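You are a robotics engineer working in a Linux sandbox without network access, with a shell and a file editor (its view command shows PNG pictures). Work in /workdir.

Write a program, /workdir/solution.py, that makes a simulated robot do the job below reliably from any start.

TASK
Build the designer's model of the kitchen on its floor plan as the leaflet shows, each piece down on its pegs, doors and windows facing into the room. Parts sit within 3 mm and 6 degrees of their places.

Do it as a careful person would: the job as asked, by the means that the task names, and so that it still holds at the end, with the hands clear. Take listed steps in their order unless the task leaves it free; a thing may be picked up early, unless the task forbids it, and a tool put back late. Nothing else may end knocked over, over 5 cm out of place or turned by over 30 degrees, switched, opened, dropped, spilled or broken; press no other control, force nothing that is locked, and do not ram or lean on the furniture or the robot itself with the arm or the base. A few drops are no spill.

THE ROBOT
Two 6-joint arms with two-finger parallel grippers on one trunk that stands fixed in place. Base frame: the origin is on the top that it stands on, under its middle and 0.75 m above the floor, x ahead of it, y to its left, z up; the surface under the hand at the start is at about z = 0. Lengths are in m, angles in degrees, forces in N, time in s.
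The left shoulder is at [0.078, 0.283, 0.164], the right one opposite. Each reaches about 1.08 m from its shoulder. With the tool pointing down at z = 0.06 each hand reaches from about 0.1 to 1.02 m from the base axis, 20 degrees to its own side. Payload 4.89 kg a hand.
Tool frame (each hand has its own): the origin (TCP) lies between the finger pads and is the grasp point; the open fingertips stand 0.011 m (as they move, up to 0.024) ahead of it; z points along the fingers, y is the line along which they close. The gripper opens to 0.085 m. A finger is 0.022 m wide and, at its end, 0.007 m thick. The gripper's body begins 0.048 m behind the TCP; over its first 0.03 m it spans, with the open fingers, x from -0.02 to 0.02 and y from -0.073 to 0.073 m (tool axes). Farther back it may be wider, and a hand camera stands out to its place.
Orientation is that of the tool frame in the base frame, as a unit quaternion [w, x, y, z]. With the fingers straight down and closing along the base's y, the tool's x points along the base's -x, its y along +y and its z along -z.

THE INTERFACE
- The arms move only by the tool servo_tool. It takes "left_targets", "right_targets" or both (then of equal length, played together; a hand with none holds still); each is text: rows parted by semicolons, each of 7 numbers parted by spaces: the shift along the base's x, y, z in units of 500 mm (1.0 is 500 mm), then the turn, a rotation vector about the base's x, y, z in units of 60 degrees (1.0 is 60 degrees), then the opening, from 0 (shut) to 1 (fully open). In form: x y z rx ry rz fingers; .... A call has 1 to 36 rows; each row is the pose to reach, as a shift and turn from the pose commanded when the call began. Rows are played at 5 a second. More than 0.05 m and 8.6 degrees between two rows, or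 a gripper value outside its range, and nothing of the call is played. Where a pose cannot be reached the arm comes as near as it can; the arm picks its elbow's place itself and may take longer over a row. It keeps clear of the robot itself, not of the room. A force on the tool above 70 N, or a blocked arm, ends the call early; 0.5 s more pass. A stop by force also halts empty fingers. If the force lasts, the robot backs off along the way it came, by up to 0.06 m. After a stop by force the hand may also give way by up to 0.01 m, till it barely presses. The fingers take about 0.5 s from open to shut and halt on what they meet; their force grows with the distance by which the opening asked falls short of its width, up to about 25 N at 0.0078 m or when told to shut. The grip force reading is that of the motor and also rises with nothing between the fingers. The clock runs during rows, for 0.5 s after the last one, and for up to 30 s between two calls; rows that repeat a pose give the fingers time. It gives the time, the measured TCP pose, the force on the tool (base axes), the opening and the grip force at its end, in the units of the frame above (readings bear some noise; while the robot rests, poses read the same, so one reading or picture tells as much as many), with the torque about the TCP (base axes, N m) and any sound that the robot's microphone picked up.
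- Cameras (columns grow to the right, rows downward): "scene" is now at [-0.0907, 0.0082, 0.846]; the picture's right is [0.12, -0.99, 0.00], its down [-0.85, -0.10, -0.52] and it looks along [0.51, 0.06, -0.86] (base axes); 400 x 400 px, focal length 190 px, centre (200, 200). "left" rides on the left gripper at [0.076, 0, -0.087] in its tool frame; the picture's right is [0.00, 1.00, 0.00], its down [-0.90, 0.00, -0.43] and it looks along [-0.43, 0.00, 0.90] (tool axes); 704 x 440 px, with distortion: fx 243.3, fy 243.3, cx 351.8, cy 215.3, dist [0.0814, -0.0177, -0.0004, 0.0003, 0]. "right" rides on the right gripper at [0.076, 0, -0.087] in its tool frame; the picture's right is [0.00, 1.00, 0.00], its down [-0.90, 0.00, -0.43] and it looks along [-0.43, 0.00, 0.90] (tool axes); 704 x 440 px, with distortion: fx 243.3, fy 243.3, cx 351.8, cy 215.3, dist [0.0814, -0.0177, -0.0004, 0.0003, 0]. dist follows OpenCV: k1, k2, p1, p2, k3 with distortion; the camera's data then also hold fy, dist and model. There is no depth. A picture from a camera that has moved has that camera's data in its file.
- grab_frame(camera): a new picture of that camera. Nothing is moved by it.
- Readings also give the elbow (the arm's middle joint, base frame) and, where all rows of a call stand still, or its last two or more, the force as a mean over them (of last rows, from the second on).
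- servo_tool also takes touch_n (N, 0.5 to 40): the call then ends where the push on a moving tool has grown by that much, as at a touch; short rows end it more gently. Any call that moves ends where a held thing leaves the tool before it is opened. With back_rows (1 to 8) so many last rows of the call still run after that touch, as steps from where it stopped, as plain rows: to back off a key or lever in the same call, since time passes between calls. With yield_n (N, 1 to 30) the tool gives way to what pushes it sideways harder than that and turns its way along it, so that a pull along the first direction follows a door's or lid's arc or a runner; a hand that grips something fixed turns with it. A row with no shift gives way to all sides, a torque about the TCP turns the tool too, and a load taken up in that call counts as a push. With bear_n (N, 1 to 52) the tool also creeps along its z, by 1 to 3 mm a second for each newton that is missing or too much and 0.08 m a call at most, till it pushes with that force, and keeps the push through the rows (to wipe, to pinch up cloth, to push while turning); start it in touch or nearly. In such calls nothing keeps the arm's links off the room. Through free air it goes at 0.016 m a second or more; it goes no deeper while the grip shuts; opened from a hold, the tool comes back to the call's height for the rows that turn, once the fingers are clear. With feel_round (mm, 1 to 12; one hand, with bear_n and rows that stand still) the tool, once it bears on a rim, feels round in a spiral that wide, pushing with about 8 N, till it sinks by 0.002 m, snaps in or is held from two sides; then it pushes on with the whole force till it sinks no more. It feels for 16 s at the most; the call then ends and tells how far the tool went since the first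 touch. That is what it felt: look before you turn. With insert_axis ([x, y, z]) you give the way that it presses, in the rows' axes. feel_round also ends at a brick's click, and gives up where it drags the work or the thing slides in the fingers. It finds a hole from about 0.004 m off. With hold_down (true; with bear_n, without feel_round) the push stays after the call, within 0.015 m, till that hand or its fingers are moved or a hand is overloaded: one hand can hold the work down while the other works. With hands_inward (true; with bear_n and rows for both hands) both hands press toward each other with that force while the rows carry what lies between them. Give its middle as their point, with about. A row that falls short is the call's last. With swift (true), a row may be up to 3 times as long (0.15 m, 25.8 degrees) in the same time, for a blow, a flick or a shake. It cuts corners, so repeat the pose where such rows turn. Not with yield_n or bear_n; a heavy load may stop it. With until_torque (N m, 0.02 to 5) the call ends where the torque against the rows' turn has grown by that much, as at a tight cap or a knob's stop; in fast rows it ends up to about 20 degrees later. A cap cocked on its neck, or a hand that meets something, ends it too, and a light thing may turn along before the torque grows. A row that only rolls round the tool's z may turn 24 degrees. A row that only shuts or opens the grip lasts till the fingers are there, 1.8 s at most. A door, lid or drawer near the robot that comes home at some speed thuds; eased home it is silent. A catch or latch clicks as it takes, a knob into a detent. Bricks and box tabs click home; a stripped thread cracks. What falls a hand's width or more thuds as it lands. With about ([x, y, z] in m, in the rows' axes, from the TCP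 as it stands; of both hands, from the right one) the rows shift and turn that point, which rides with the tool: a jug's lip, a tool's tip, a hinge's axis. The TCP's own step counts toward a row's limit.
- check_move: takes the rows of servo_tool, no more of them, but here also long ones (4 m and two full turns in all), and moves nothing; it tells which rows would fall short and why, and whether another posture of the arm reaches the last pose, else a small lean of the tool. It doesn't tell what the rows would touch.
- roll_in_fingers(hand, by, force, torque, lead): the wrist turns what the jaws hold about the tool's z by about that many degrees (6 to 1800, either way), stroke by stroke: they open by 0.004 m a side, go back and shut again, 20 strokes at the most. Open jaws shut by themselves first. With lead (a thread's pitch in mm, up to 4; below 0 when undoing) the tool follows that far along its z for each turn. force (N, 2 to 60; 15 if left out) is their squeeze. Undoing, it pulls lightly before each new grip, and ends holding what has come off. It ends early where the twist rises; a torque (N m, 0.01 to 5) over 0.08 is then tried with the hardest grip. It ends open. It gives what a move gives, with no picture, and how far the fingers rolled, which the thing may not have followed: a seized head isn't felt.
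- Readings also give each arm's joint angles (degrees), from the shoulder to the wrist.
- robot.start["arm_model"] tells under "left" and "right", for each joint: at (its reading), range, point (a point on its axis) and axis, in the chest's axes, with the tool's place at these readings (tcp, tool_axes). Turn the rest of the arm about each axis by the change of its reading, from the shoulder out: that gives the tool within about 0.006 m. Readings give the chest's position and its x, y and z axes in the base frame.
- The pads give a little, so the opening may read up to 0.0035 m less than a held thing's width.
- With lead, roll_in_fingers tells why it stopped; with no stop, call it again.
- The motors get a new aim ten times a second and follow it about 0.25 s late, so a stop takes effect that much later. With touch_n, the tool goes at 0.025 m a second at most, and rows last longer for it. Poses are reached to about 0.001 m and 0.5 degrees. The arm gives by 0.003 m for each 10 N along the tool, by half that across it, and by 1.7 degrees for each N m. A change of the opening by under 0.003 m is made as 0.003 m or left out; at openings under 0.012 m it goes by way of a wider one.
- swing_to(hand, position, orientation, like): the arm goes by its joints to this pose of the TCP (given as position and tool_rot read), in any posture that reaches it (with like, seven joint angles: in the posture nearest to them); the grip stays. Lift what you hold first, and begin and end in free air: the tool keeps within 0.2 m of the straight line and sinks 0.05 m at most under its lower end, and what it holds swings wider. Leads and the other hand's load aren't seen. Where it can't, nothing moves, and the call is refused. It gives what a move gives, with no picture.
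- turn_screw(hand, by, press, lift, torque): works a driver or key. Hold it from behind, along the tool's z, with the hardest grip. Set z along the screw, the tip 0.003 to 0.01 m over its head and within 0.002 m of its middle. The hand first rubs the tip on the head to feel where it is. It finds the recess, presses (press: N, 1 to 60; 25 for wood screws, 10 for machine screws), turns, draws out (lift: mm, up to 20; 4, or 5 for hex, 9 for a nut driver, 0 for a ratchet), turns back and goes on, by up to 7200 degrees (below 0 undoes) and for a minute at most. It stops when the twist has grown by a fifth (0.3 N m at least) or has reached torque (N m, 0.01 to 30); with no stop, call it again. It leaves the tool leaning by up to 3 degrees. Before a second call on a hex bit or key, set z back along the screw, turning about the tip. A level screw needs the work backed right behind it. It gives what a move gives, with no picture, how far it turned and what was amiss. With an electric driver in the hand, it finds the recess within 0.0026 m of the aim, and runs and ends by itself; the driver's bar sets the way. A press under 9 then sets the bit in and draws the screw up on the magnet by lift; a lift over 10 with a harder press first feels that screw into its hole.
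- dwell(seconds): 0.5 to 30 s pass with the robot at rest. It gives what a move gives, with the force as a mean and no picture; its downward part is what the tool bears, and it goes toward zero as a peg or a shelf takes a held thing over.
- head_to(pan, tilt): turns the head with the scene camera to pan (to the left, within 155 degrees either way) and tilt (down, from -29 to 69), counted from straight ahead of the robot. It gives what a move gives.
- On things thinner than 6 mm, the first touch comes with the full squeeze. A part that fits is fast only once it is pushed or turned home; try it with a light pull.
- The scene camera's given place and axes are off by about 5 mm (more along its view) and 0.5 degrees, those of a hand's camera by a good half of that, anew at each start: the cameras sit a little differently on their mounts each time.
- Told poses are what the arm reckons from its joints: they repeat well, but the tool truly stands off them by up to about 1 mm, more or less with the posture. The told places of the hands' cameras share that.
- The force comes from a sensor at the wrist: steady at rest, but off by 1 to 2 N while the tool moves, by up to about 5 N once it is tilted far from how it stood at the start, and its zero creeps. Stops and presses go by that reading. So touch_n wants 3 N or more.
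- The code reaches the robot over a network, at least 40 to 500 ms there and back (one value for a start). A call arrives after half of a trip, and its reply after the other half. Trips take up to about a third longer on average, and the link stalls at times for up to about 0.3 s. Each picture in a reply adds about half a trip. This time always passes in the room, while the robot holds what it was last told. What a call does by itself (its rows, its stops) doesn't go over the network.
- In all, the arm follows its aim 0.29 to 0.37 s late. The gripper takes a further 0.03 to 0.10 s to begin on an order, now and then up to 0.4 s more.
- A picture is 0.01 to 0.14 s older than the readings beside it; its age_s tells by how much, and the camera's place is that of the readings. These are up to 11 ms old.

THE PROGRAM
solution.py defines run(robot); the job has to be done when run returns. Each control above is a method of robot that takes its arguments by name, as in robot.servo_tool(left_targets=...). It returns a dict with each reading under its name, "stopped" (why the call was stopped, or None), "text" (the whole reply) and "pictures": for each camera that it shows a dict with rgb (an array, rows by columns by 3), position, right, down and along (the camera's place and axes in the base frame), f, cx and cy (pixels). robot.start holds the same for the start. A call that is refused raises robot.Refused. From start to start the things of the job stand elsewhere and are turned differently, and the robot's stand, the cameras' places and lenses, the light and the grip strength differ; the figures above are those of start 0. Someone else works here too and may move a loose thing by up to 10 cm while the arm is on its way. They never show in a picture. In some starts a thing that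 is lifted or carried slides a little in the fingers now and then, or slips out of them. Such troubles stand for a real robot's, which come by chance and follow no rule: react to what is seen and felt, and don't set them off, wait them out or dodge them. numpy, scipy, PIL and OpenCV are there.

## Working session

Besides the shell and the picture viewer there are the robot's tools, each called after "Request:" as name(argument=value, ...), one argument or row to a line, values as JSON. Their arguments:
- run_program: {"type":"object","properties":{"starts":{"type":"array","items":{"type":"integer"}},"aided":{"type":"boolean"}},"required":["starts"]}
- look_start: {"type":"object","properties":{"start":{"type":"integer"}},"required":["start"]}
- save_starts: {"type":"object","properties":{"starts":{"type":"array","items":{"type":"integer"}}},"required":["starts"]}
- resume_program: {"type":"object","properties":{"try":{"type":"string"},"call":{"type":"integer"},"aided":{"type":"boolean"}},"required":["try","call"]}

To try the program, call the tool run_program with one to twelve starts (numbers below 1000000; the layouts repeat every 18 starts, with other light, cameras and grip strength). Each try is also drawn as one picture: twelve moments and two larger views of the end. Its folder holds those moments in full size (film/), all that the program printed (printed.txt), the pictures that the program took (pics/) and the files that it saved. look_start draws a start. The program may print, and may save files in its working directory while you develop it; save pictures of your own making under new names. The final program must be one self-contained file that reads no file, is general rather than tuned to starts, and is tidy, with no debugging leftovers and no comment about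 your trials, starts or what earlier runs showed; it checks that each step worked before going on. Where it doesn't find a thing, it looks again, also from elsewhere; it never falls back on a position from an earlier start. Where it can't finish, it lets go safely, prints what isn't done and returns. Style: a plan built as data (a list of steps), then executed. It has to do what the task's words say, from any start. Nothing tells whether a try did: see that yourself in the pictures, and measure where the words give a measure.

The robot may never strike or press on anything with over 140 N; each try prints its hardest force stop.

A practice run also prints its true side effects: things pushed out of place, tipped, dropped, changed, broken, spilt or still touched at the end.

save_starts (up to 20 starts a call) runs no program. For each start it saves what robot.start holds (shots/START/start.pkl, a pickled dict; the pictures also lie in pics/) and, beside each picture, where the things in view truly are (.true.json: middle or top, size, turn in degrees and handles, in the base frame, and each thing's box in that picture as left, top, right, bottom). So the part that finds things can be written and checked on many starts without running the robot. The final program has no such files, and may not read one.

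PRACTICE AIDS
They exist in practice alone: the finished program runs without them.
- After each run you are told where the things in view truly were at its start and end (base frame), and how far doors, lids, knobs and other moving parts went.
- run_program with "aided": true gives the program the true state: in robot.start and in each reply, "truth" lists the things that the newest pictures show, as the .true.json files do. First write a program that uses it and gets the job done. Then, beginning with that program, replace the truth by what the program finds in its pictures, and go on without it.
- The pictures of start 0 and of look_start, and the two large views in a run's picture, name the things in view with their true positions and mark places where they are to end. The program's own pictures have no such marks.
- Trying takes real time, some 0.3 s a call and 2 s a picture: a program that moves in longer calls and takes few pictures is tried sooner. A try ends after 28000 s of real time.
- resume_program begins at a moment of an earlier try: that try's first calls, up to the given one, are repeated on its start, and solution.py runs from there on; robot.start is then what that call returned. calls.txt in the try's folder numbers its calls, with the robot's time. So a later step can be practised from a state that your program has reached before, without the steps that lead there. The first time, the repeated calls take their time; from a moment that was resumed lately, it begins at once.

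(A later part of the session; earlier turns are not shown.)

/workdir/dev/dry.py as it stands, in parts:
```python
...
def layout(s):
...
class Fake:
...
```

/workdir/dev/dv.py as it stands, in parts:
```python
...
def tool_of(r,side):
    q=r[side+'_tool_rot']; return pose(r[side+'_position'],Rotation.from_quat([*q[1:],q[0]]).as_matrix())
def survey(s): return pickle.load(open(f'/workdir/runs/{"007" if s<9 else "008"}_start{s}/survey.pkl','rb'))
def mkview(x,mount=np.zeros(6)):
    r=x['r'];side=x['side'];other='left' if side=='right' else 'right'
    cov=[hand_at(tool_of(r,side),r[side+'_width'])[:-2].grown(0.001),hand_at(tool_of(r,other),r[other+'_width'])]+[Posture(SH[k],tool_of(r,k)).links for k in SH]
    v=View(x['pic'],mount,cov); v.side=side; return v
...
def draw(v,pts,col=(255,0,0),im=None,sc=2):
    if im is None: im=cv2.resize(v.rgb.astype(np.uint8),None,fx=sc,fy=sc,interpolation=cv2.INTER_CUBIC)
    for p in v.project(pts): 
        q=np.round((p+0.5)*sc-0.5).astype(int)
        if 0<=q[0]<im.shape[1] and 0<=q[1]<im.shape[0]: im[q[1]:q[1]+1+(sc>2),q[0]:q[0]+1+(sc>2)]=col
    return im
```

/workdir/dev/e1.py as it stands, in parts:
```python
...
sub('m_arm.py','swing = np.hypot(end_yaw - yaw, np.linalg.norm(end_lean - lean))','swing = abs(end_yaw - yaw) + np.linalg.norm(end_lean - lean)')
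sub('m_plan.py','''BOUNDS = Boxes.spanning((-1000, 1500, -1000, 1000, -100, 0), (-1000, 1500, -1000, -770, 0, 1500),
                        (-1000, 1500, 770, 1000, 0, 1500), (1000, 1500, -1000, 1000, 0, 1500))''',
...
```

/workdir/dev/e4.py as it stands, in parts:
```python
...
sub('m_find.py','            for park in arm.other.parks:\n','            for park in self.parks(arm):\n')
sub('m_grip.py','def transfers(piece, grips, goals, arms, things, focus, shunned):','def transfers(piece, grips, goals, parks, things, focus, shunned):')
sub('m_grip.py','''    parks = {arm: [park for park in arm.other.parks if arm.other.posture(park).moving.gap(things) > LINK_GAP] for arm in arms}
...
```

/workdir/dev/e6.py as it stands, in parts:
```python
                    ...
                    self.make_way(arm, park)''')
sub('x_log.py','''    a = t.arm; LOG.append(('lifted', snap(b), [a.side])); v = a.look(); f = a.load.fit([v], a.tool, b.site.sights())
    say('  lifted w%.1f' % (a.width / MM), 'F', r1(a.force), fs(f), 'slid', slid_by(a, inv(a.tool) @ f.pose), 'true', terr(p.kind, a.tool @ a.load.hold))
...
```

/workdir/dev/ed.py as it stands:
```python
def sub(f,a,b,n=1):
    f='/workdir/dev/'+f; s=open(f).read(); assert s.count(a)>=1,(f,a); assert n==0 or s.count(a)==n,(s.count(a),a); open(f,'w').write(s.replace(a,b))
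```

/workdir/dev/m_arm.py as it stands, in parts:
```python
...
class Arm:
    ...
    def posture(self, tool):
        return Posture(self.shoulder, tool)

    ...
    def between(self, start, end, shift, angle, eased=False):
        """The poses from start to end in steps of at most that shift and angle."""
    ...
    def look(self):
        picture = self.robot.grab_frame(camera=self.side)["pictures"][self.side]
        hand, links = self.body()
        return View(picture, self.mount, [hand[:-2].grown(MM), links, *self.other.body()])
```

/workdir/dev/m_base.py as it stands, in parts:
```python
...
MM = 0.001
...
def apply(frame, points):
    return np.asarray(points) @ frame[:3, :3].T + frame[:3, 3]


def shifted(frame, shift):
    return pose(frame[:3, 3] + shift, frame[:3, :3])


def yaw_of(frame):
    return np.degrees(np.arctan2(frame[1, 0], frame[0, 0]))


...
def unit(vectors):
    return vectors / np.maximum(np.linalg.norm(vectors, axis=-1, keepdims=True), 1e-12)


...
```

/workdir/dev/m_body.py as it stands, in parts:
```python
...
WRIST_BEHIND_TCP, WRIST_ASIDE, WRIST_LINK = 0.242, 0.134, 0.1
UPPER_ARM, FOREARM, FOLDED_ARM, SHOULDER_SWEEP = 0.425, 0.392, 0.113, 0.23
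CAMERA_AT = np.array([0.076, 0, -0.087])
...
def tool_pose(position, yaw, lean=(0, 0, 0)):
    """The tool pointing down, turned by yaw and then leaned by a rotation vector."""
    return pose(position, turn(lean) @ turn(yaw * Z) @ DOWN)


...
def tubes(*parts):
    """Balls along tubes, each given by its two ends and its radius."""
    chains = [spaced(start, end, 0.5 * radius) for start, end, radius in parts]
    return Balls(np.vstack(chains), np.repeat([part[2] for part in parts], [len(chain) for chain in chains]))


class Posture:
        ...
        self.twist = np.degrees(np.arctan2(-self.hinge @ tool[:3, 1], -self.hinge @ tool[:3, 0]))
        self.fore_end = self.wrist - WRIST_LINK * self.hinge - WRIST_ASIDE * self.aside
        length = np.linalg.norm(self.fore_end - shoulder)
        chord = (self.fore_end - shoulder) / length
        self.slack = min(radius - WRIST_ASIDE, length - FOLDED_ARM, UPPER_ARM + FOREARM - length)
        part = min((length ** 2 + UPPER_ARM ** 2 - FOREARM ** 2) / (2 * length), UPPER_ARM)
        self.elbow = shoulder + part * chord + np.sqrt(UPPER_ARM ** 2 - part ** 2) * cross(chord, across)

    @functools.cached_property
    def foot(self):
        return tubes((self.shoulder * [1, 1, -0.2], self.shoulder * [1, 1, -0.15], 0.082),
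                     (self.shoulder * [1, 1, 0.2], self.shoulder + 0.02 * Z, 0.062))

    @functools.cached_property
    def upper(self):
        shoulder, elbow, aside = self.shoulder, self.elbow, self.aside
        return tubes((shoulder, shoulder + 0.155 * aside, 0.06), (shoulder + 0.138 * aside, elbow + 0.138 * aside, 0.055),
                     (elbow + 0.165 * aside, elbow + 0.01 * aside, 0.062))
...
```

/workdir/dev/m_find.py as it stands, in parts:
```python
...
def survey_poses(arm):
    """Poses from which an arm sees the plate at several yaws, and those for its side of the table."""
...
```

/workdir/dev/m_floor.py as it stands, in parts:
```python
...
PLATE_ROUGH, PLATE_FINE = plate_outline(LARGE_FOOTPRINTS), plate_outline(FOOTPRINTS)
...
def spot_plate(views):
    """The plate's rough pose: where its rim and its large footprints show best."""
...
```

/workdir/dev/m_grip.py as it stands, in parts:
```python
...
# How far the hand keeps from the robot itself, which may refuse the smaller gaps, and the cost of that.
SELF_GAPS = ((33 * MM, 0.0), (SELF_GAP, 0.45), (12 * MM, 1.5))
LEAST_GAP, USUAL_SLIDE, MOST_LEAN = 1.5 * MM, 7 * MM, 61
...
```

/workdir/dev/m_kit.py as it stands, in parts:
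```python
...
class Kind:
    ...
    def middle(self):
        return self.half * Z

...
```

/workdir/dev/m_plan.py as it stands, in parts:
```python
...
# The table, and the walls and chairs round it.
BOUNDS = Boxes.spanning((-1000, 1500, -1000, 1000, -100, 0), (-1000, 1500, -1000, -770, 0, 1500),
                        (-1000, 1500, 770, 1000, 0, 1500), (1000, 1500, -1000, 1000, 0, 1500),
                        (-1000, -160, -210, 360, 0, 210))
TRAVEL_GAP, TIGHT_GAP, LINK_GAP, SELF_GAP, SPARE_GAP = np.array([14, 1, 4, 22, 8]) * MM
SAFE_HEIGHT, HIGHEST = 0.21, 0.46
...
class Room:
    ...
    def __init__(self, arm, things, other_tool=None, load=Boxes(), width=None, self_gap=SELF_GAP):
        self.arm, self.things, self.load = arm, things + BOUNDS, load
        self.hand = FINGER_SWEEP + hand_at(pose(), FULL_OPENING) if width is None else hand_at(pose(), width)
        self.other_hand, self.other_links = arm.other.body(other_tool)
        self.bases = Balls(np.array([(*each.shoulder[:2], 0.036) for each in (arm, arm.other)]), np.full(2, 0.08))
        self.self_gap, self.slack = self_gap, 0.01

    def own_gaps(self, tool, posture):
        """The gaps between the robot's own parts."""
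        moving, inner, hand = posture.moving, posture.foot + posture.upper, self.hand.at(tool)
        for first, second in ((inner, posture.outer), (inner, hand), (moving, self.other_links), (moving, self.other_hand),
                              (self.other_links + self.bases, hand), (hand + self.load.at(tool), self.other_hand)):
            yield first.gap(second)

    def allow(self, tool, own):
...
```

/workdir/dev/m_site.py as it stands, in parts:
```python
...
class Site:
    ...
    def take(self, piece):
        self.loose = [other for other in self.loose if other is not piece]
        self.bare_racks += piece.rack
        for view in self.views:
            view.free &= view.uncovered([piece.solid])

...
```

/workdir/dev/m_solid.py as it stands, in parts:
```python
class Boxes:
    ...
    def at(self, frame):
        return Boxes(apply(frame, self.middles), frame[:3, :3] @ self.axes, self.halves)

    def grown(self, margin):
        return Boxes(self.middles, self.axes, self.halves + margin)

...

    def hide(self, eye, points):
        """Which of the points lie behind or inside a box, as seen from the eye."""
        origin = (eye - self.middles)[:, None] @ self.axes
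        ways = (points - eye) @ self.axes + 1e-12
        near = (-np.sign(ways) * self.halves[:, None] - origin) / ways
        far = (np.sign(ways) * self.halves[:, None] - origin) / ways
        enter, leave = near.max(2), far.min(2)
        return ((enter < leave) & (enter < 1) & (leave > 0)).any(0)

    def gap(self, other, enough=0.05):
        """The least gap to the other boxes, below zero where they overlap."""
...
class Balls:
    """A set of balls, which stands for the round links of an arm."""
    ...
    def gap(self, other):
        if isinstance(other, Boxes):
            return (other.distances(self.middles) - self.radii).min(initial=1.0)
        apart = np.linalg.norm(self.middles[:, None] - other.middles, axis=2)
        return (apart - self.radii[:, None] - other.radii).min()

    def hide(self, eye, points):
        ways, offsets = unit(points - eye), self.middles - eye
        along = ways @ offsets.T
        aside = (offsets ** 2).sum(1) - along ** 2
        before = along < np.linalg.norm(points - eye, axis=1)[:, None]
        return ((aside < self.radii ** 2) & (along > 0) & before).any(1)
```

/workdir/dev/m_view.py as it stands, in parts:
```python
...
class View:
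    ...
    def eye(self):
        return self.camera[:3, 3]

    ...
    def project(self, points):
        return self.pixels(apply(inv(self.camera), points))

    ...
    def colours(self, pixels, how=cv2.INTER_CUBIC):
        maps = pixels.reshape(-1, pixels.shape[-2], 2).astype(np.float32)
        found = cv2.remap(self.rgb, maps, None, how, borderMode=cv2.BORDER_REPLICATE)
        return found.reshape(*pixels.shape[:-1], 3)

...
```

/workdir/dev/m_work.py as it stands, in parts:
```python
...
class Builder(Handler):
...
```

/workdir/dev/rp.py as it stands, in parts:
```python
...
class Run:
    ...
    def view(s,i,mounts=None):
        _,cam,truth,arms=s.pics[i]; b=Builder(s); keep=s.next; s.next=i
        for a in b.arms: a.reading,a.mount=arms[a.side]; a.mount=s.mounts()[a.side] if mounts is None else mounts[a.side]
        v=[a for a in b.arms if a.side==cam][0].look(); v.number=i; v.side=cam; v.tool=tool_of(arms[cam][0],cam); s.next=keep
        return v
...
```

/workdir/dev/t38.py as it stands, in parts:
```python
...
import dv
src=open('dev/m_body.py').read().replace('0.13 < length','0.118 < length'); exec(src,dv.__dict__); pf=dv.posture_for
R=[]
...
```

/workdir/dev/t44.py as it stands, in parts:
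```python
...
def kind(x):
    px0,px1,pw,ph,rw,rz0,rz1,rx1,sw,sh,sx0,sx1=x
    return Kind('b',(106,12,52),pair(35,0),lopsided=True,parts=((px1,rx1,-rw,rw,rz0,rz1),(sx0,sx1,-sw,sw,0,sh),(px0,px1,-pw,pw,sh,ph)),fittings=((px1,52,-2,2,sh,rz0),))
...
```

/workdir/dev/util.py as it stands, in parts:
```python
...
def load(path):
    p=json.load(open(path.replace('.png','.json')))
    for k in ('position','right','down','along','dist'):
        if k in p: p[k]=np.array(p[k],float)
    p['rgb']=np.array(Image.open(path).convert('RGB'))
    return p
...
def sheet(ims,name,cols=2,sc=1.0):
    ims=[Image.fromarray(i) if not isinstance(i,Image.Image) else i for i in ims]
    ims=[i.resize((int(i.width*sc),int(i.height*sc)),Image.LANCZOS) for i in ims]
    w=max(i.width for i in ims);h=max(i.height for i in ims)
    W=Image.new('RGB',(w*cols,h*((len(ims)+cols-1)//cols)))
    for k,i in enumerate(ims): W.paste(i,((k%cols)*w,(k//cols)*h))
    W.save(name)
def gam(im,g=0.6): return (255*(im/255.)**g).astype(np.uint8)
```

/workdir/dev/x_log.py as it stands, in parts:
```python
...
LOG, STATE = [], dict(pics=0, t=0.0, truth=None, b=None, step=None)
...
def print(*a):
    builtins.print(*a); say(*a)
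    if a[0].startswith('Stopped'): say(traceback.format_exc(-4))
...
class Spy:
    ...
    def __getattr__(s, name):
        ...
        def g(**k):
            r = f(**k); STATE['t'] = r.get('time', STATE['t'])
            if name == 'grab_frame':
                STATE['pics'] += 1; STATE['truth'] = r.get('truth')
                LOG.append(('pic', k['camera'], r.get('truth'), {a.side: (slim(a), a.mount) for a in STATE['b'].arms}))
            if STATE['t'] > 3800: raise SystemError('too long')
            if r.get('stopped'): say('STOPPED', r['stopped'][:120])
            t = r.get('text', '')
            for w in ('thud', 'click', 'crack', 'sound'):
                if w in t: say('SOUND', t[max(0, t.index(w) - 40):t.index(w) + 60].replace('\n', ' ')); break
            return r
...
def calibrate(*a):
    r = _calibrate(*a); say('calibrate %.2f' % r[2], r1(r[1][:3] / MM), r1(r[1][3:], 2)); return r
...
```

```bash
cd /workdir/dev && mkdir -p old/v027 && cp m_*.py old/v027/ && python - <<'E'
from ed import sub
s=open('m_body.py').read()
i=s.index('    @functools.cached_property\n    def foot(self):')
s=s[:i]+'''    def link(self, start, end, *parts):
        """Tubes on a link, each given in mm by how far along and aside its two ends lie, and by its radius."""
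        axes = np.array([unit(end - start), self.aside]) * MM
        return tubes(*((start + first @ axes, start + last @ axes, radius * MM) for first, last, radius in parts))

    @functools.cached_property
    def foot(self):
        return self.link(self.shoulder, self.shoulder - Z, ((0, 0), (44, 0), 87), ((128, 0), (135, 0), 100))

    @functools.cached_property
    def upper(self):
        return self.link(self.shoulder, self.elbow, ((-12, 132), (50, 143), 80), ((115, 139), (320, 139), 46),
                         ((395, 164), (411, 116), 82))

    @functools.cached_property
    def outer(self):
        """The end of the forearm, and the wrist."""
        fore_end, wrist = self.fore_end, self.wrist
        return (self.link(self.elbow, fore_end, ((332, -4), (408, 7), 60), ((392, 50), (392, 115), 40))
                + tubes((wrist - (WRIST_LINK + 0.026) * self.hinge, wrist, 0.042),
                        (wrist - 0.026 * self.along, wrist + 0.08 * self.along, 0.042)))

    @functools.cached_property
    def moving(self):
        return self.upper + self.link(self.elbow, self.fore_end, ((-11, 25), (67, 5), 65), ((110, 5), (295, 7), 40)) + self.outer

    @property
    def links(self):
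        return self.foot + self.moving
'''
open('m_body.py','w').write(s)
sub('m_body.py','0.113, 0.23','0.113, 0.24')
sub('m_solid.py','''    def hide(self, eye, points):
        ways, offsets = unit(points - eye), self.middles - eye
''','''    def hide(self, eye, points):
        """Which of the points lie behind the links, whose joints show slimmer than the room that they take."""
        ways, offsets = unit(points - eye), self.middles - eye
''')
sub('m_solid.py','return ((aside < self.radii ** 2)','return ((aside < (0.6 * self.radii + 0.019) ** 2)')
sub('m_plan.py','np.array([14, 1, 4, 22, 8])','np.array([14, 1, 4, 6, 10])')
sub('m_plan.py','''        self.bases = Balls(np.array([(*each.shoulder[:2], 0.036) for each in (arm, arm.other)]), np.full(2, 0.08))
''','')
sub('m_plan.py','''        for first, second in ((inner, posture.outer), (inner, hand), (moving, self.other_links), (moving, self.other_hand),
                              (self.other_links + self.bases, hand), (hand + self.load.at(tool), self.other_hand)):
            yield first.gap(second)
''','''        for first, second in ((inner, posture.outer), (inner + self.other_links, hand), (moving, self.other_links),
                              (moving, self.other_hand), (hand + self.load.at(tool), self.other_hand.grown(TRAVEL_GAP))):
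            yield first.gap(second)
''')
sub('m_grip.py','SELF_GAPS = ((33 * MM, 0.0), (SELF_GAP, 0.45), (12 * MM, 1.5))','SELF_GAPS = ((14 * MM, 0.0), (SELF_GAP, 0.3), (MM, 1.5))')
E
cat t97.py; cat > u4.py <<'E'
from dry import *
for s in range(18):
    rb=Fake(); b=Builder(rb); st=pickle.load(open(f'/workdir/shots/{s}/start.pkl','rb')); P=layout(s); res=[]
    for a in b.arms:
        a.reading=st; a.aim=a.tool
        path=[a.aim,shifted(a.aim,(0.33-a.aim[2,3])*Z)]+([tool_pose((0.5,0.33,0.33),0)] if a.side=='left' else [])+sum(survey_poses(a),[])
        T=[t for p,q in zip(path,path[1:]) for t in a.between(p,q,0.01,4)]; Q=[a.posture(t) for t in T]
        g=min((min(q.moving.gap(p.solid) for q in Q),p.kind.name,p.middle[:2].round(2).tolist(),round(Q[0].moving.gap(p.solid),3)) for p in P)
        h=[q.heading*a.inward for q in Q]
        res.append('%s %.0f %s %s %s head %.0f..%.0f start %.0f'%(a.side,g[0]*1000,*g[1:],min(h),max(h),h[0]))
    print(s,*res,sep=' | ')
a=b.arms[0]
print([round(a.posture(t).heading) for t in sum(survey_poses(a),[])],[round(a.posture(t).heading) for t in a.parks])
E
cd ..; python dev/u4.py
```

```text
from rp import *
R=Run('027_start10'); b=Builder(R); last=None; low=[]
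for i,(_,cam,truth,arms) in enumerate(R.pics):
    T=tool_of(arms['right'][0],'right'); p=b.arms[0].posture(T); m=p.moving
    k=(m.middles[:,1]-m.radii).argmin(); c=hand_at(T,0.085).corners().reshape(-1,3)
    low.append((round(min(m.middles[k,1]-m.radii[k],c[:,1].min()),3),i,int(arms['right'][0]['time']),r1(m.middles[k],2),r1(c[c[:,1].argmin()],2),r1(arms['right'][0]['right_contact_force'])))
    for t in truth or []:
        if t['name'].endswith('pantry') and t['centre'][0]<0.3:
            c=r1(t['centre'],3)
            if c!=last or 85<i<100: print(i,cam,int(arms[cam][0]['time']),c,t['yaw'],'head %.0f'%p.heading,r1(T[:3,3],2))
            last=c
for l in sorted(low)[:12]: print(l)
0 | right 72 crown molding [0.15, -0.28] 0.08 head 15..44 start 21 | left 91 island top [0.19, 0.34] 0.091 head -8..44 start -8
1 | right 37 pantry [0.14, -0.21] 0.056 head 15..44 start 20 | left 103 island top [0.24, 0.34] 0.103 head -14..44 start -14
2 | right 135 pedal bin [0.16, -0.16] 0.172 head 15..44 start 32 | left 64 island top [0.2, 0.35] 0.064 head -38..44 start -38
3 | right 73 crown molding [0.1, -0.23] 0.077 head 15..44 start 21 | left 68 island top [0.19, 0.35] 0.068 head -22..44 start -22
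4 | right 61 drawer chest [0.14, -0.24] 0.074 head 15..44 start 21 | left 68 island top [0.19, 0.36] 0.068 head -19..44 start -19
5 | right 55 drawer chest [0.17, -0.29] 0.055 head 7..44 start 7 | left 93 hutch wall [0.33, 0.4] 0.107 head -6..44 start 0
6 | right 61 crown molding [0.11, -0.26] 0.061 head 12..44 start 12 | left 85 island top [0.22, 0.32] 0.092 head -6..44 start -1
7 | right 68 china cupboard [0.1, -0.17] 0.076 head 15..44 start 18 | left 115 island top [0.26, 0.36] 0.115 head -11..44 start -11
8 | right 104 crown molding [0.13, -0.2] 0.121 head 15..44 start 22 | left 121 island top [0.23, 0.37] 0.123 head -6..44 start -4
9 | right 38 drawer chest [0.13, -0.26] 0.052 head 15..44 start 22 | left 89 island top [0.23, 0.35] 0.089 head -16..44 start -16
10 | right 49 pantry [0.18, -0.31] 0.049 head 9..44 start 9 | left 121 island top [0.24, 0.24] 0.137 head -6..44 start 3
11 | right 55 pedal bin [0.08, -0.3] 0.055 head 11..44 start 11 | left 62 island top [0.1, 0.27] 0.064 head -6..44 start 6
12 | right 93 crown molding [0.2, -0.28] 0.104 head 15..44 start 20 | left 109 island top [0.24, 0.33] 0.109 head -12..44 start -12
13 | right 57 microwave [0.09, -0.28] 0.057 head 2..44 start 2 | left 71 island top [0.17, 0.24] 0.081 head -6..44 start 4
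14 | right 27 pantry [0.15, -0.31] 0.044 head 15..44 start 20 | left 75 island top [0.2, 0.34] 0.075 head -19..44 start -19
15 | right 67 crown molding [0.14, -0.3] 0.071 head 15..44 start 19 | left 87 island top [0.22, 0.34] 0.087 head -20..44 start -20
16 | right 31 drawer chest [0.03, -0.21] 0.031 head 12..44 start 12 | left 74 island top [0.18, 0.34] 0.074 head -13..44 start -13
17 | right 78 crown molding [0.14, -0.29] 0.088 head 15..44 start 25 | left 75 island top [0.21, 0.36] 0.075 head -14..44 start -14
[38, 40, 43, 44, 15, 15, 15, 15, 15, 15] [-21, -2, -60, 12]
```

```bash
cd /workdir && python dev/t97.py | tail -12; cat dev/t75.py; python dev/t75.py 027_start10 4 5 6 7 14 15
```

```text
(np.float64(-0.766), 155, 2270, [0.31, -0.71, 0.44], [0.36, -0.73, 0.22], [-0.3, -0.2, 0.3])
(np.float64(-0.749), 96, 1367, [-0.11, -0.68, 0.47], [0.05, -0.31, 0.25], [0.5, 1.1, -0.2])
(np.float64(-0.744), 160, 2335, [0.22, -0.66, 0.44], [0.31, -0.74, 0.29], [-0.2, 0.9, 0.0])
(np.float64(-0.741), 198, 2876, [0.47, -0.68, 0.44], [0.64, -0.72, 0.29], [-0.3, 0.2, 0.0])
(np.float64(-0.737), 219, 3180, [0.16, -0.66, 0.51], [-0.19, -0.48, 0.32], [-0.4, 1.0, -0.4])
(np.float64(-0.721), 195, 2838, [0.6, -0.66, 0.45], [0.81, -0.66, 0.32], [-0.4, 0.3, -0.8])
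(np.float64(-0.72), 203, 2953, [0.44, -0.66, 0.47], [0.57, -0.68, 0.27], [-0.4, 0.1, -0.5])
(np.float64(-0.719), 217, 3151, [-0.11, -0.65, 0.49], [0.06, -0.24, 0.25], [-0.6, 0.4, -0.1])
(np.float64(-0.716), 190, 2759, [0.19, -0.63, 0.54], [0.33, -0.72, 0.34], [0.0, 1.0, -0.4])
(np.float64(-0.716), 206, 2986, [0.19, -0.63, 0.54], [0.35, -0.72, 0.34], [-0.4, 0.7, -0.5])
(np.float64(-0.714), 153, 2241, [0.38, -0.65, 0.48], [0.46, -0.65, 0.26], [0.3, 1.0, -0.1])
(np.float64(-0.685), 201, 2919, [-0.05, -0.6, 0.54], [-0.09, -0.21, 0.23], [0.3, 0.7, -0.2])
from rp import *
R=Run(sys.argv[1]); ims=[]
for i in map(int,sys.argv[2:]):
    v=R.view(i); im=gam(v.rgb.clip(0,255),1.0).copy()
    cv2.putText(im,str(i),(5,20),0,0.7,(255,255,0),2); ims.append(im)
sheet(ims,'/workdir/o.png',2,1.0)
```

View /workdir/o.png

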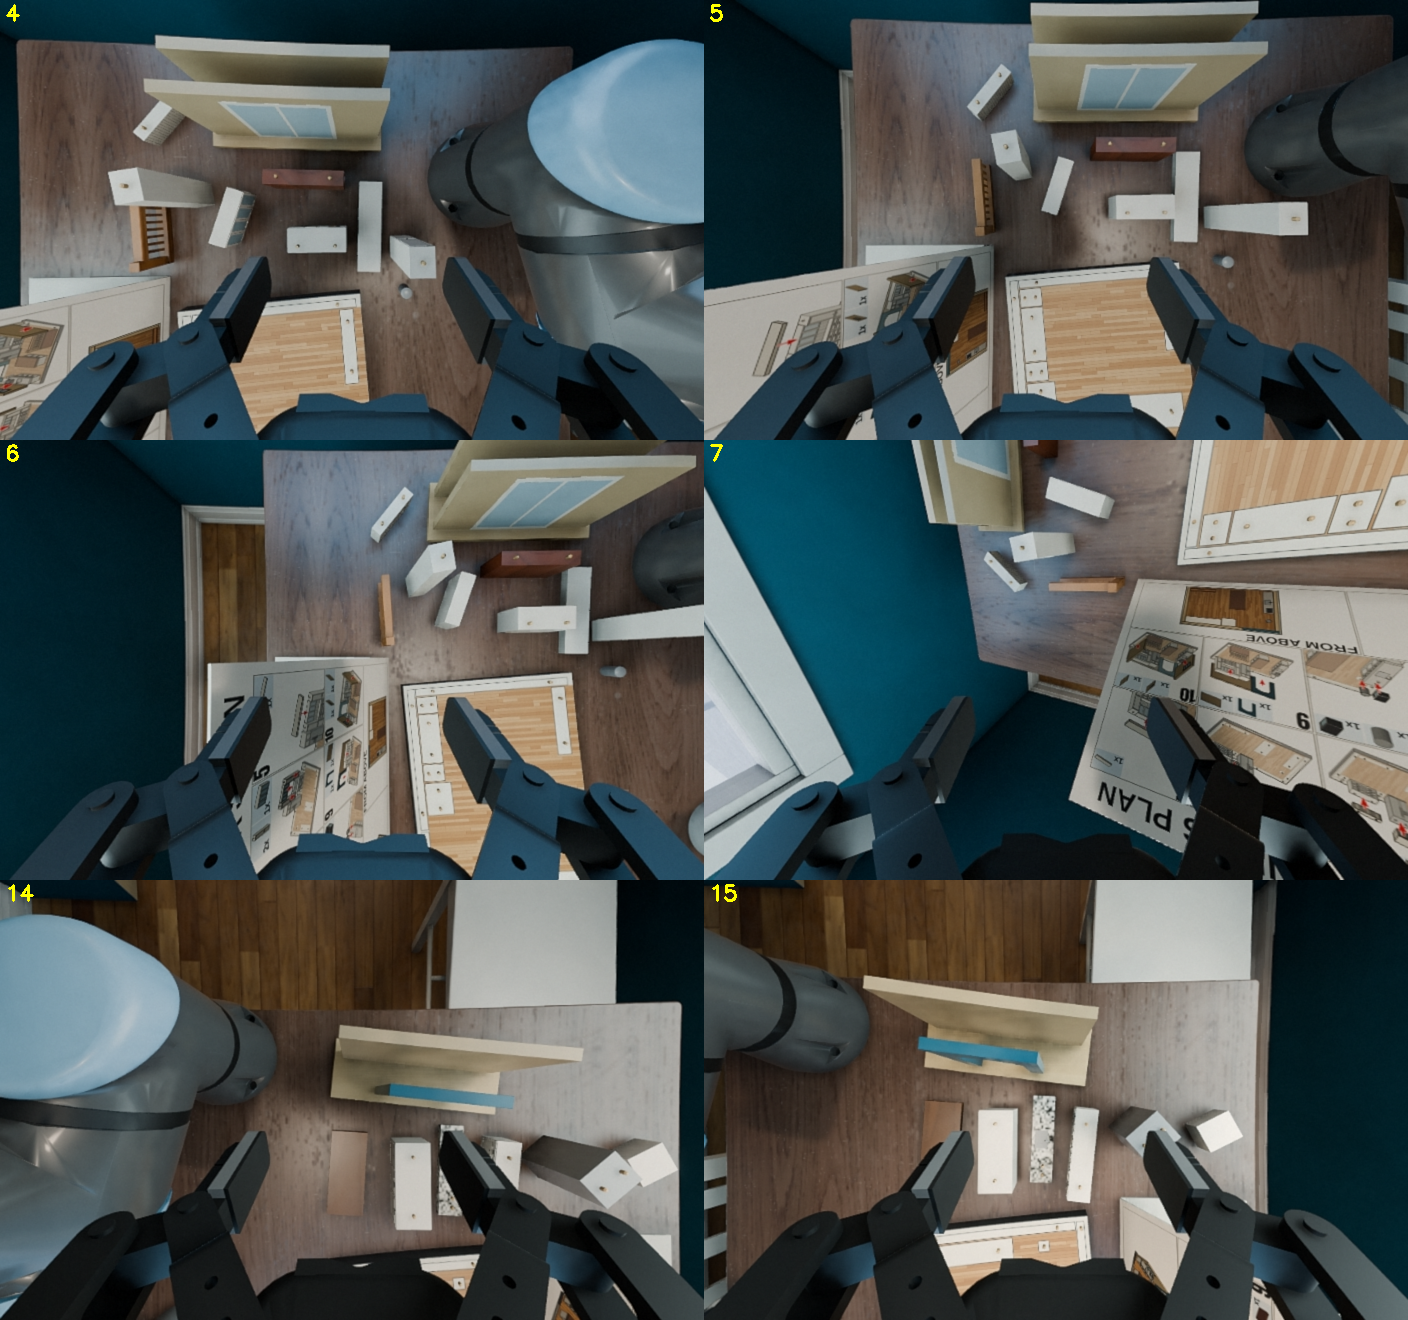

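```bash
cd /workdir && cat > dev/u5.py <<'E'
from rp import *
R=Run('027_start10')
def ray(v,px):
    M=np.array([[v.focal[0],0,v.centre[0]],[0,v.focal[1],v.centre[1]],Z]); f=cv2.undistortPoints(np.array([[px]],float),M,v.lens).ravel()
    return v.camera[:3,:3]@np.r_[f,1]
def hit(i,px,ax,val):
    v=R.view(i); d=ray(v,px); return (v.eye+d*(val-v.eye[ax])/d[ax]).round(3)
if __name__=='__main__':
  for px in (203,83),(262,83),(205,200): print('floor',hit(6,px,2,-0.75))
  for px in (17,42),(571,47): print('table',hit(4,px,2,0))
  for px in (680,123),(400,129): print('table left',hit(14,px,2,0))
  for px in (146,335),(0,43),(102,343): print('win',hit(7,px,1,-0.78))
E
python dev/u5.py; python dev/t75.py 027_start10 153 155 160 190 195 198; grep -n -i "window" runs/027_start10/*.txt | grep -v wall | head; ls runs/027_start10
```

```text
floor [ 1.27  -0.873 -0.75 ]
floor [ 1.004 -0.881 -0.75 ]
floor [ 1.274 -0.337 -0.75 ]
table [ 0.729 -0.605  0.   ]
table [-0.064 -0.606  0.   ]
table left [0.728 0.486 0.   ]
table left [0.327 0.489 0.   ]
win [ 0.932 -0.78   0.239]
win [ 0.415 -0.78   0.23 ]
win [ 0.887 -0.78   0.296]
calls.txt
film
film.png
log.pkl
pics
printed.txt
solution.py
trace.txt
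```

View /workdir/o.png

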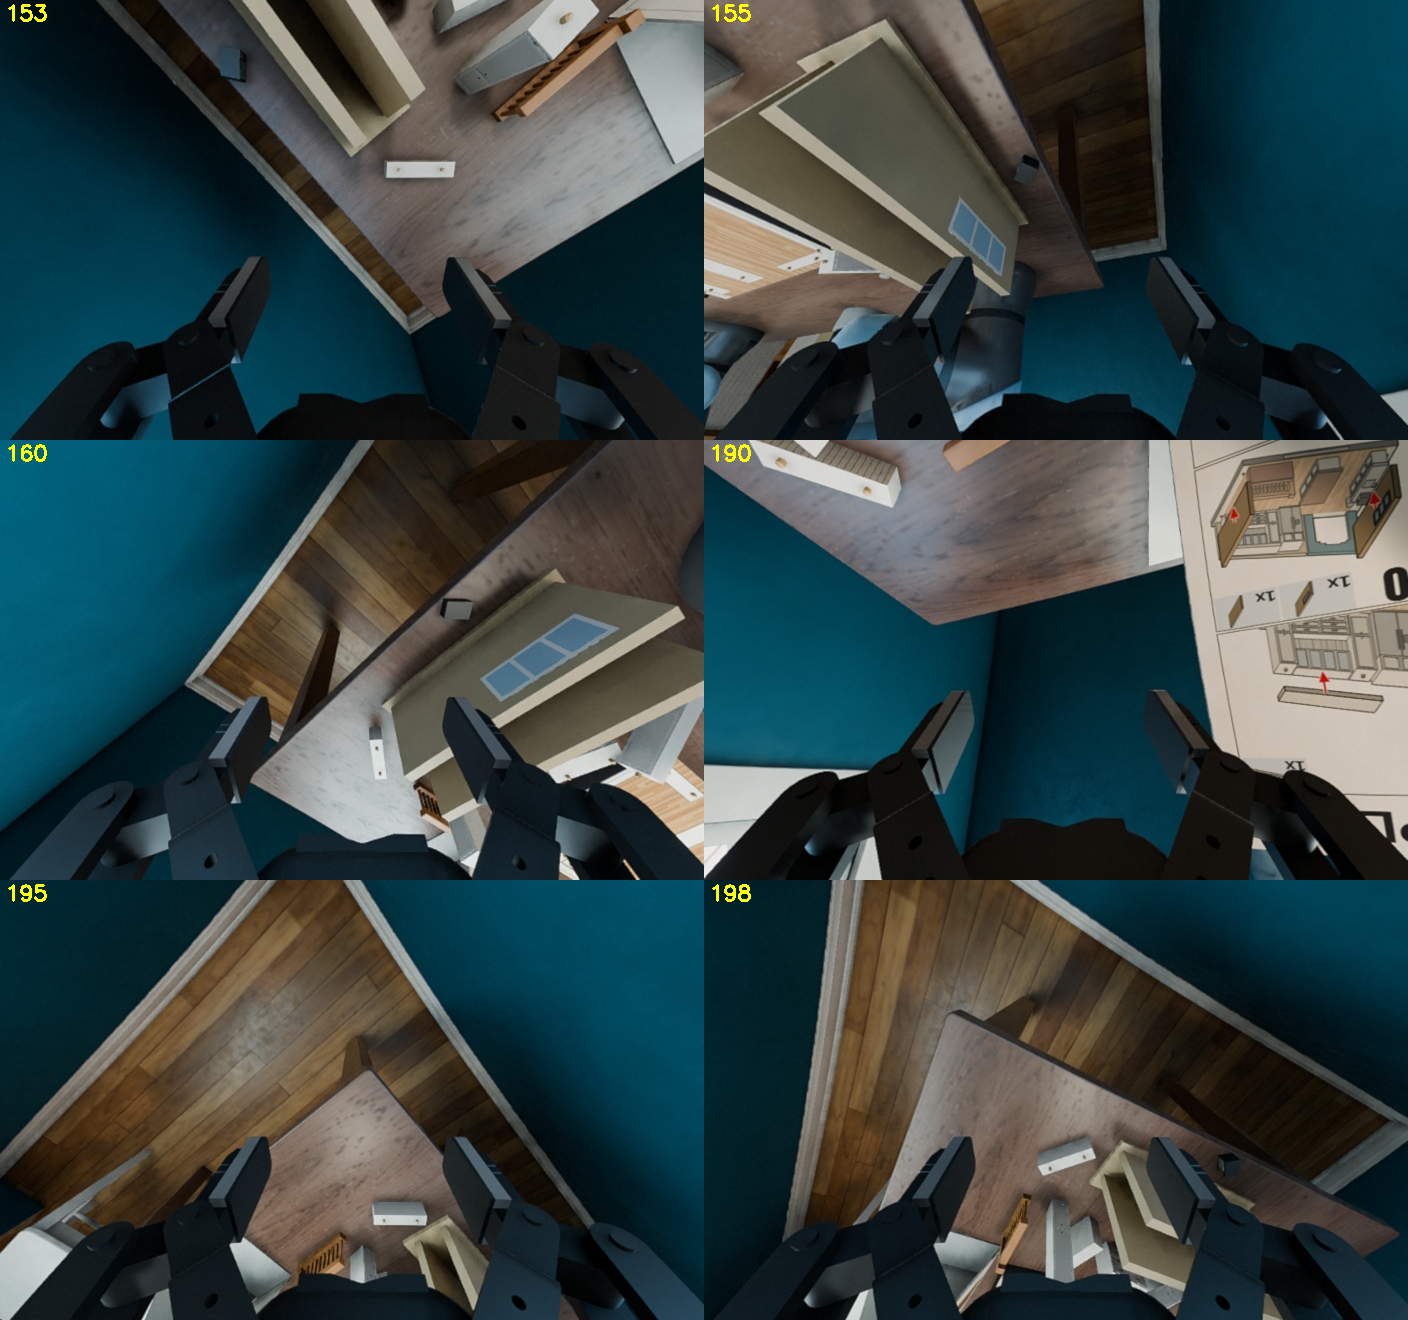

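```bash
cd /workdir && grep -n "fell short\|STOPPED" runs/027_start10/trace.txt | cut -c1-150 | head -20; sed -n '400,403p' runs/027_start10/calls.txt | cut -c1-300; cat > dev/u6.py <<'E'
from dv import *
ims=[]
for s in range(18):
    o=survey(s); g=np.dstack(np.meshgrid(np.arange(-0.15,0.85,0.005),np.arange(-0.75,-0.4,0.0025))); pts=np.dstack([g,np.zeros(g.shape[:2])])
    v=mkview(o[5]); im=gam(v.colours(v.project(pts)).clip(0,255),0.6).copy()
    for y in (-0.5,-0.6,-0.7): im[int((y+0.75)/0.0025),::4]=(255,255,0)
    cv2.putText(im,str(s),(5,15),0,0.5,(255,255,0),1); ims.append(im)
sheet(ims,'/workdir/o.png',6,1.0)
E
python dev/u6.py
```

```text
400 1512.0 s grab_frame
401 1514.8 s servo_tool
402 1517.6 s servo_tool
403 1519.2 s servo_tool
```

View /workdir/o.png

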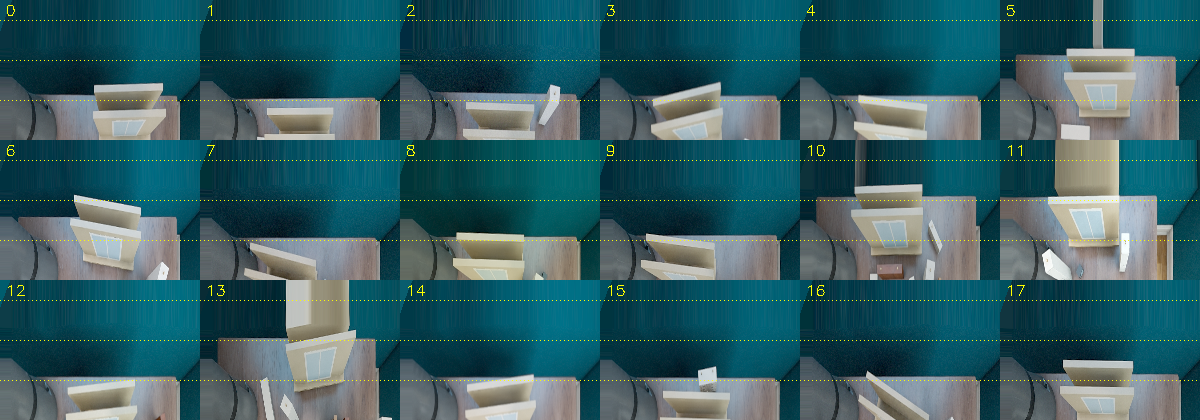

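```bash
cd /workdir && cat > dev/u7.py <<'E'
from u5 import *
for px in (456,237),(390,248): print('floor',hit(155,px,2,-0.75))
print(hit(155,(398,288),2,0))
b=Builder(R); low=[]; look=[]
for i,(_,cam,truth,arms) in enumerate(R.pics):
  for a in b.arms:
    T=tool_of(arms[a.side][0],a.side); m=a.posture(T).moving; k=(m.middles[:,0]-m.radii).argmin()
    low.append((round(m.middles[k,0]-m.radii[k],3),i,a.side,r1(m.middles[k],2)))
    if a.side==cam: d=T[:3,:3]@[-0.43,0,0.9]; look.append((r1(d,2),i,r1(T[:3,3],2)))
for l in sorted(low)[:8]: print(l)
for l in sorted(look)[:6]: print(l)
print([l[1] for l in sorted(look,key=lambda l:l[0][1])[:6]])
E
python dev/u7.py
```

```text
floor [-1.067 -0.886 -0.75 ]
floor [-1.052 -0.435 -0.75 ]
[-0.068 -0.605  0.   ]
(np.float64(-0.382), 111, 'left', [-0.32, 0.4, 0.38])
(np.float64(-0.376), 218, 'right', [-0.29, -0.44, 0.4])
(np.float64(-0.373), 98, 'right', [-0.29, -0.36, 0.4])
(np.float64(-0.357), 192, 'left', [-0.27, 0.37, 0.42])
(np.float64(-0.355), 209, 'left', [-0.27, 0.45, 0.43])
(np.float64(-0.34), 227, 'right', [-0.28, -0.2, 0.33])
(np.float64(-0.339), 93, 'right', [-0.26, -0.43, 0.45])
(np.float64(-0.339), 112, 'left', [-0.27, 0.33, 0.43])
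([-0.76, 0.0, -0.65], 157, [0.5, -0.5, 0.2])
([-0.76, -0.0, -0.65], 210, [0.4, 0.15, 0.2])
([-0.76, 0.0, -0.65], 235, [0.4, -0.15, 0.2])
([-0.76, -0.0, -0.65], 246, [0.35, -0.55, 0.2])
([-0.75, 0.0, -0.65], 165, [0.45, 0.6, 0.2])
([-0.71, -0.26, -0.65], 103, [0.27, -0.28, 0.2])
[162, 206, 248, 51, 52, 69]
```

View /workdir/runs/027_start10/film.png

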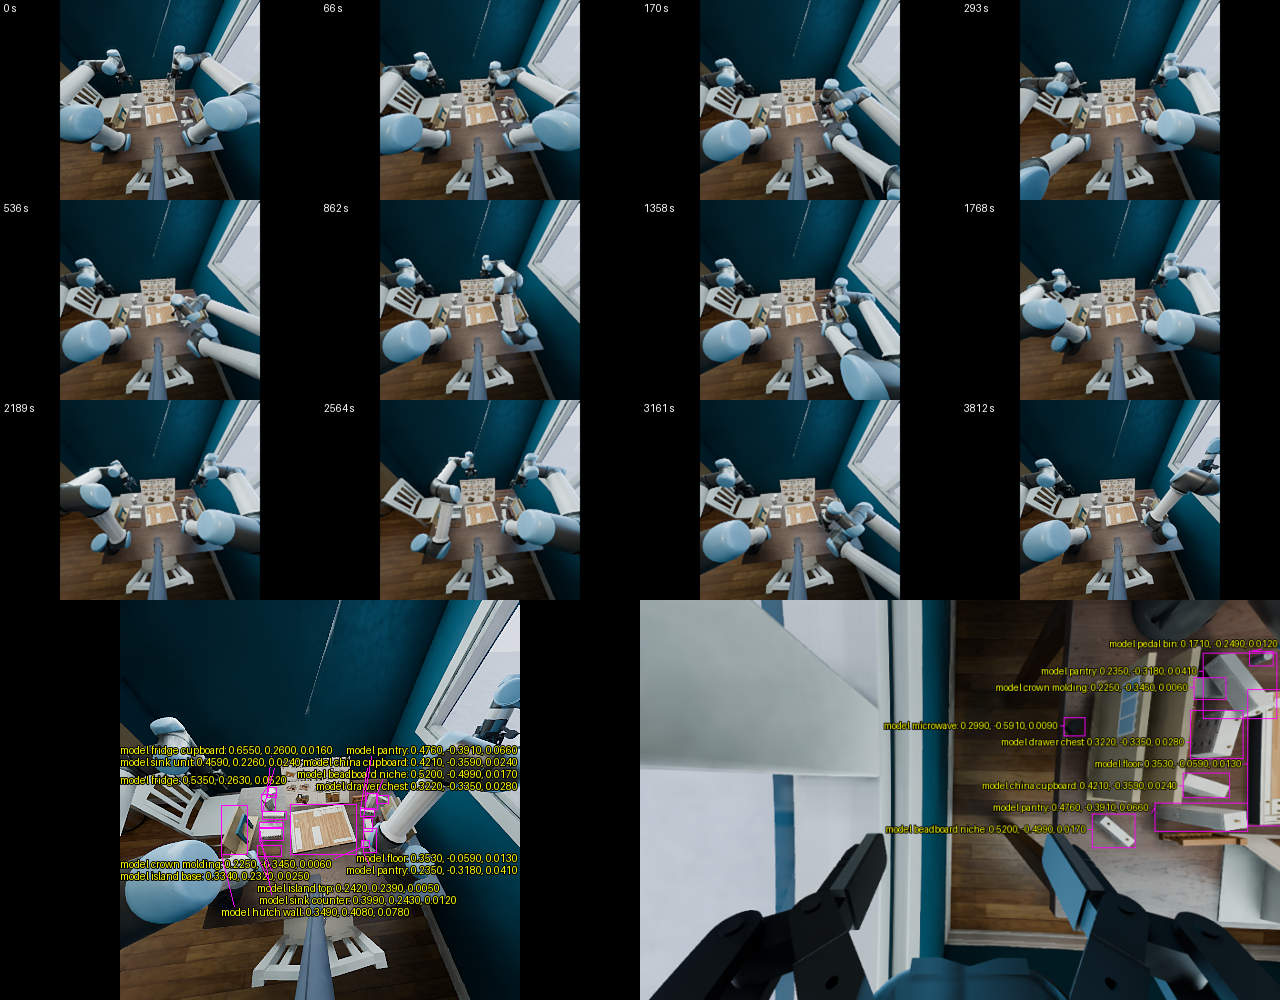

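```bash
cd /workdir && (cd dev; python - <<'E'
from ed import sub
sub('m_plan.py','-1000, -770, 0','-1000, -750, 0')
sub('m_plan.py','1500, 770, 1000','1500, 750, 1000')
sub('x_log.py',"            if STATE['t'] > 3800: raise SystemError('too long')\n","            if STATE['t'] > 4500 and name == 'grab_frame': raise SystemError('too long')\n")
E
); grep -h calibrate runs/027_start*/trace.txt; cat > dev/u8.py <<'E'
from rp import *
R=Run('027_start24'); Z6={'left':np.zeros(6),'right':np.zeros(6)}
V=[R.view(i,Z6) for i in range(10)]
f0=spot_plate(V[:4]); print('spot',f0[:2,3],yaw_of(f0),[t for t in R.truth(0) if 'floor' in t['name']])
f,m,s=calibrate(V[:4],f0,np.zeros(6)); print(f[:2,3],yaw_of(f),m,s)
ims=[draw(v,apply(f0,PLATE_ROUGH.points),sc=1) for v in V[:4]]
sheet(ims,'/workdir/o.png',2,1.0)
E
python dev/u8.py
```

```text
   28 calibrate 0.99 [-2.7,-0.3,1.0] [-0.04,-0.09,0.15]
   70 calibrate 0.99 [-2.7,-0.6,0.7] [-0.11,-0.02,-0.07]
   94 calibrate 0.99 [-1.6,1.9,0.5] [-0.14,0.41,-0.16]
  135 calibrate 0.99 [-1.5,1.9,0.4] [-0.13,0.31,0.05]
   22 calibrate 0.98 [-1.7,0.3,-2.0] [-0.03,0.21,0.02]
   56 calibrate 0.98 [-1.7,0.5,-2.2] [-0.03,0.16,0.2]
   76 calibrate 0.99 [1.5,-1.2,2.5] [-0.61,0.17,0.19]
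  110 calibrate 0.99 [1.5,-1.2,2.3] [-0.63,0.21,0.07]
   22 calibrate 0.98 [-0.6,3.2,-0.7] [0.16,0.0,0.05]
   55 calibrate 0.98 [-0.5,3.2,-0.5] [0.16,0.01,-0.04]
   74 calibrate 0.99 [1.6,-2.7,6.9] [0.01,0.53,-0.05]
  107 calibrate 0.99 [1.9,-2.7,6.7] [0.02,0.42,0.12]
   24 calibrate 0.99 [-2.7,1.6,-2.1] [0.1,0.12,-0.06]
   62 calibrate 0.99 [-2.7,1.4,-2.3] [0.06,0.17,-0.25]
   83 calibrate 0.99 [-0.0,-2.9,0.3] [-0.16,0.03,-0.21]
  120 calibrate 0.99 [-0.1,-2.8,0.3] [-0.13,0.02,-0.15]
   22 calibrate 0.98 [-1.2,-0.7,5.4] [-0.21,-0.4,0.57]
   56 calibrate 0.98 [-1.3,-0.7,5.5] [-0.19,-0.28,0.22]
   75 calibrate 0.99 [2.8,1.4,2.1] [0.35,0.3,0.28]
  109 calibrate 0.99 [2.8,1.5,2.1] [0.36,0.41,-0.13]
   23 calibrate 0.68 [-0.1,-0.0,2.2] [0.06,-0.11,0.02]
   58 calibrate 0.69 [0.7,-1.0,1.7] [-0.13,-0.33,0.42]
   77 calibrate 0.99 [3.2,3.5,1.5] [0.09,-0.09,0.04]
  112 calibrate 0.96 [3.9,3.3,0.7] [0.03,-0.3,0.43]
spot [0.37191139 0.00894471] -91.99999999999999 [{'name': 'model floor', 'centre': [0.365, 0.004, 0.013], 'size': [0.356, 0.262, 0.026], 'yaw': -93.0, 'tilt': 0, 'foot_top_z': [0.0, 0.026]}]
[0.3698109  0.00747634] -92.29288814717452 [-7.43090983e-05 -4.76506722e-06  2.16560680e-03  6.45914218e-02
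 -1.10370522e-01  2.40252013e-02] 0.675886755613407
```

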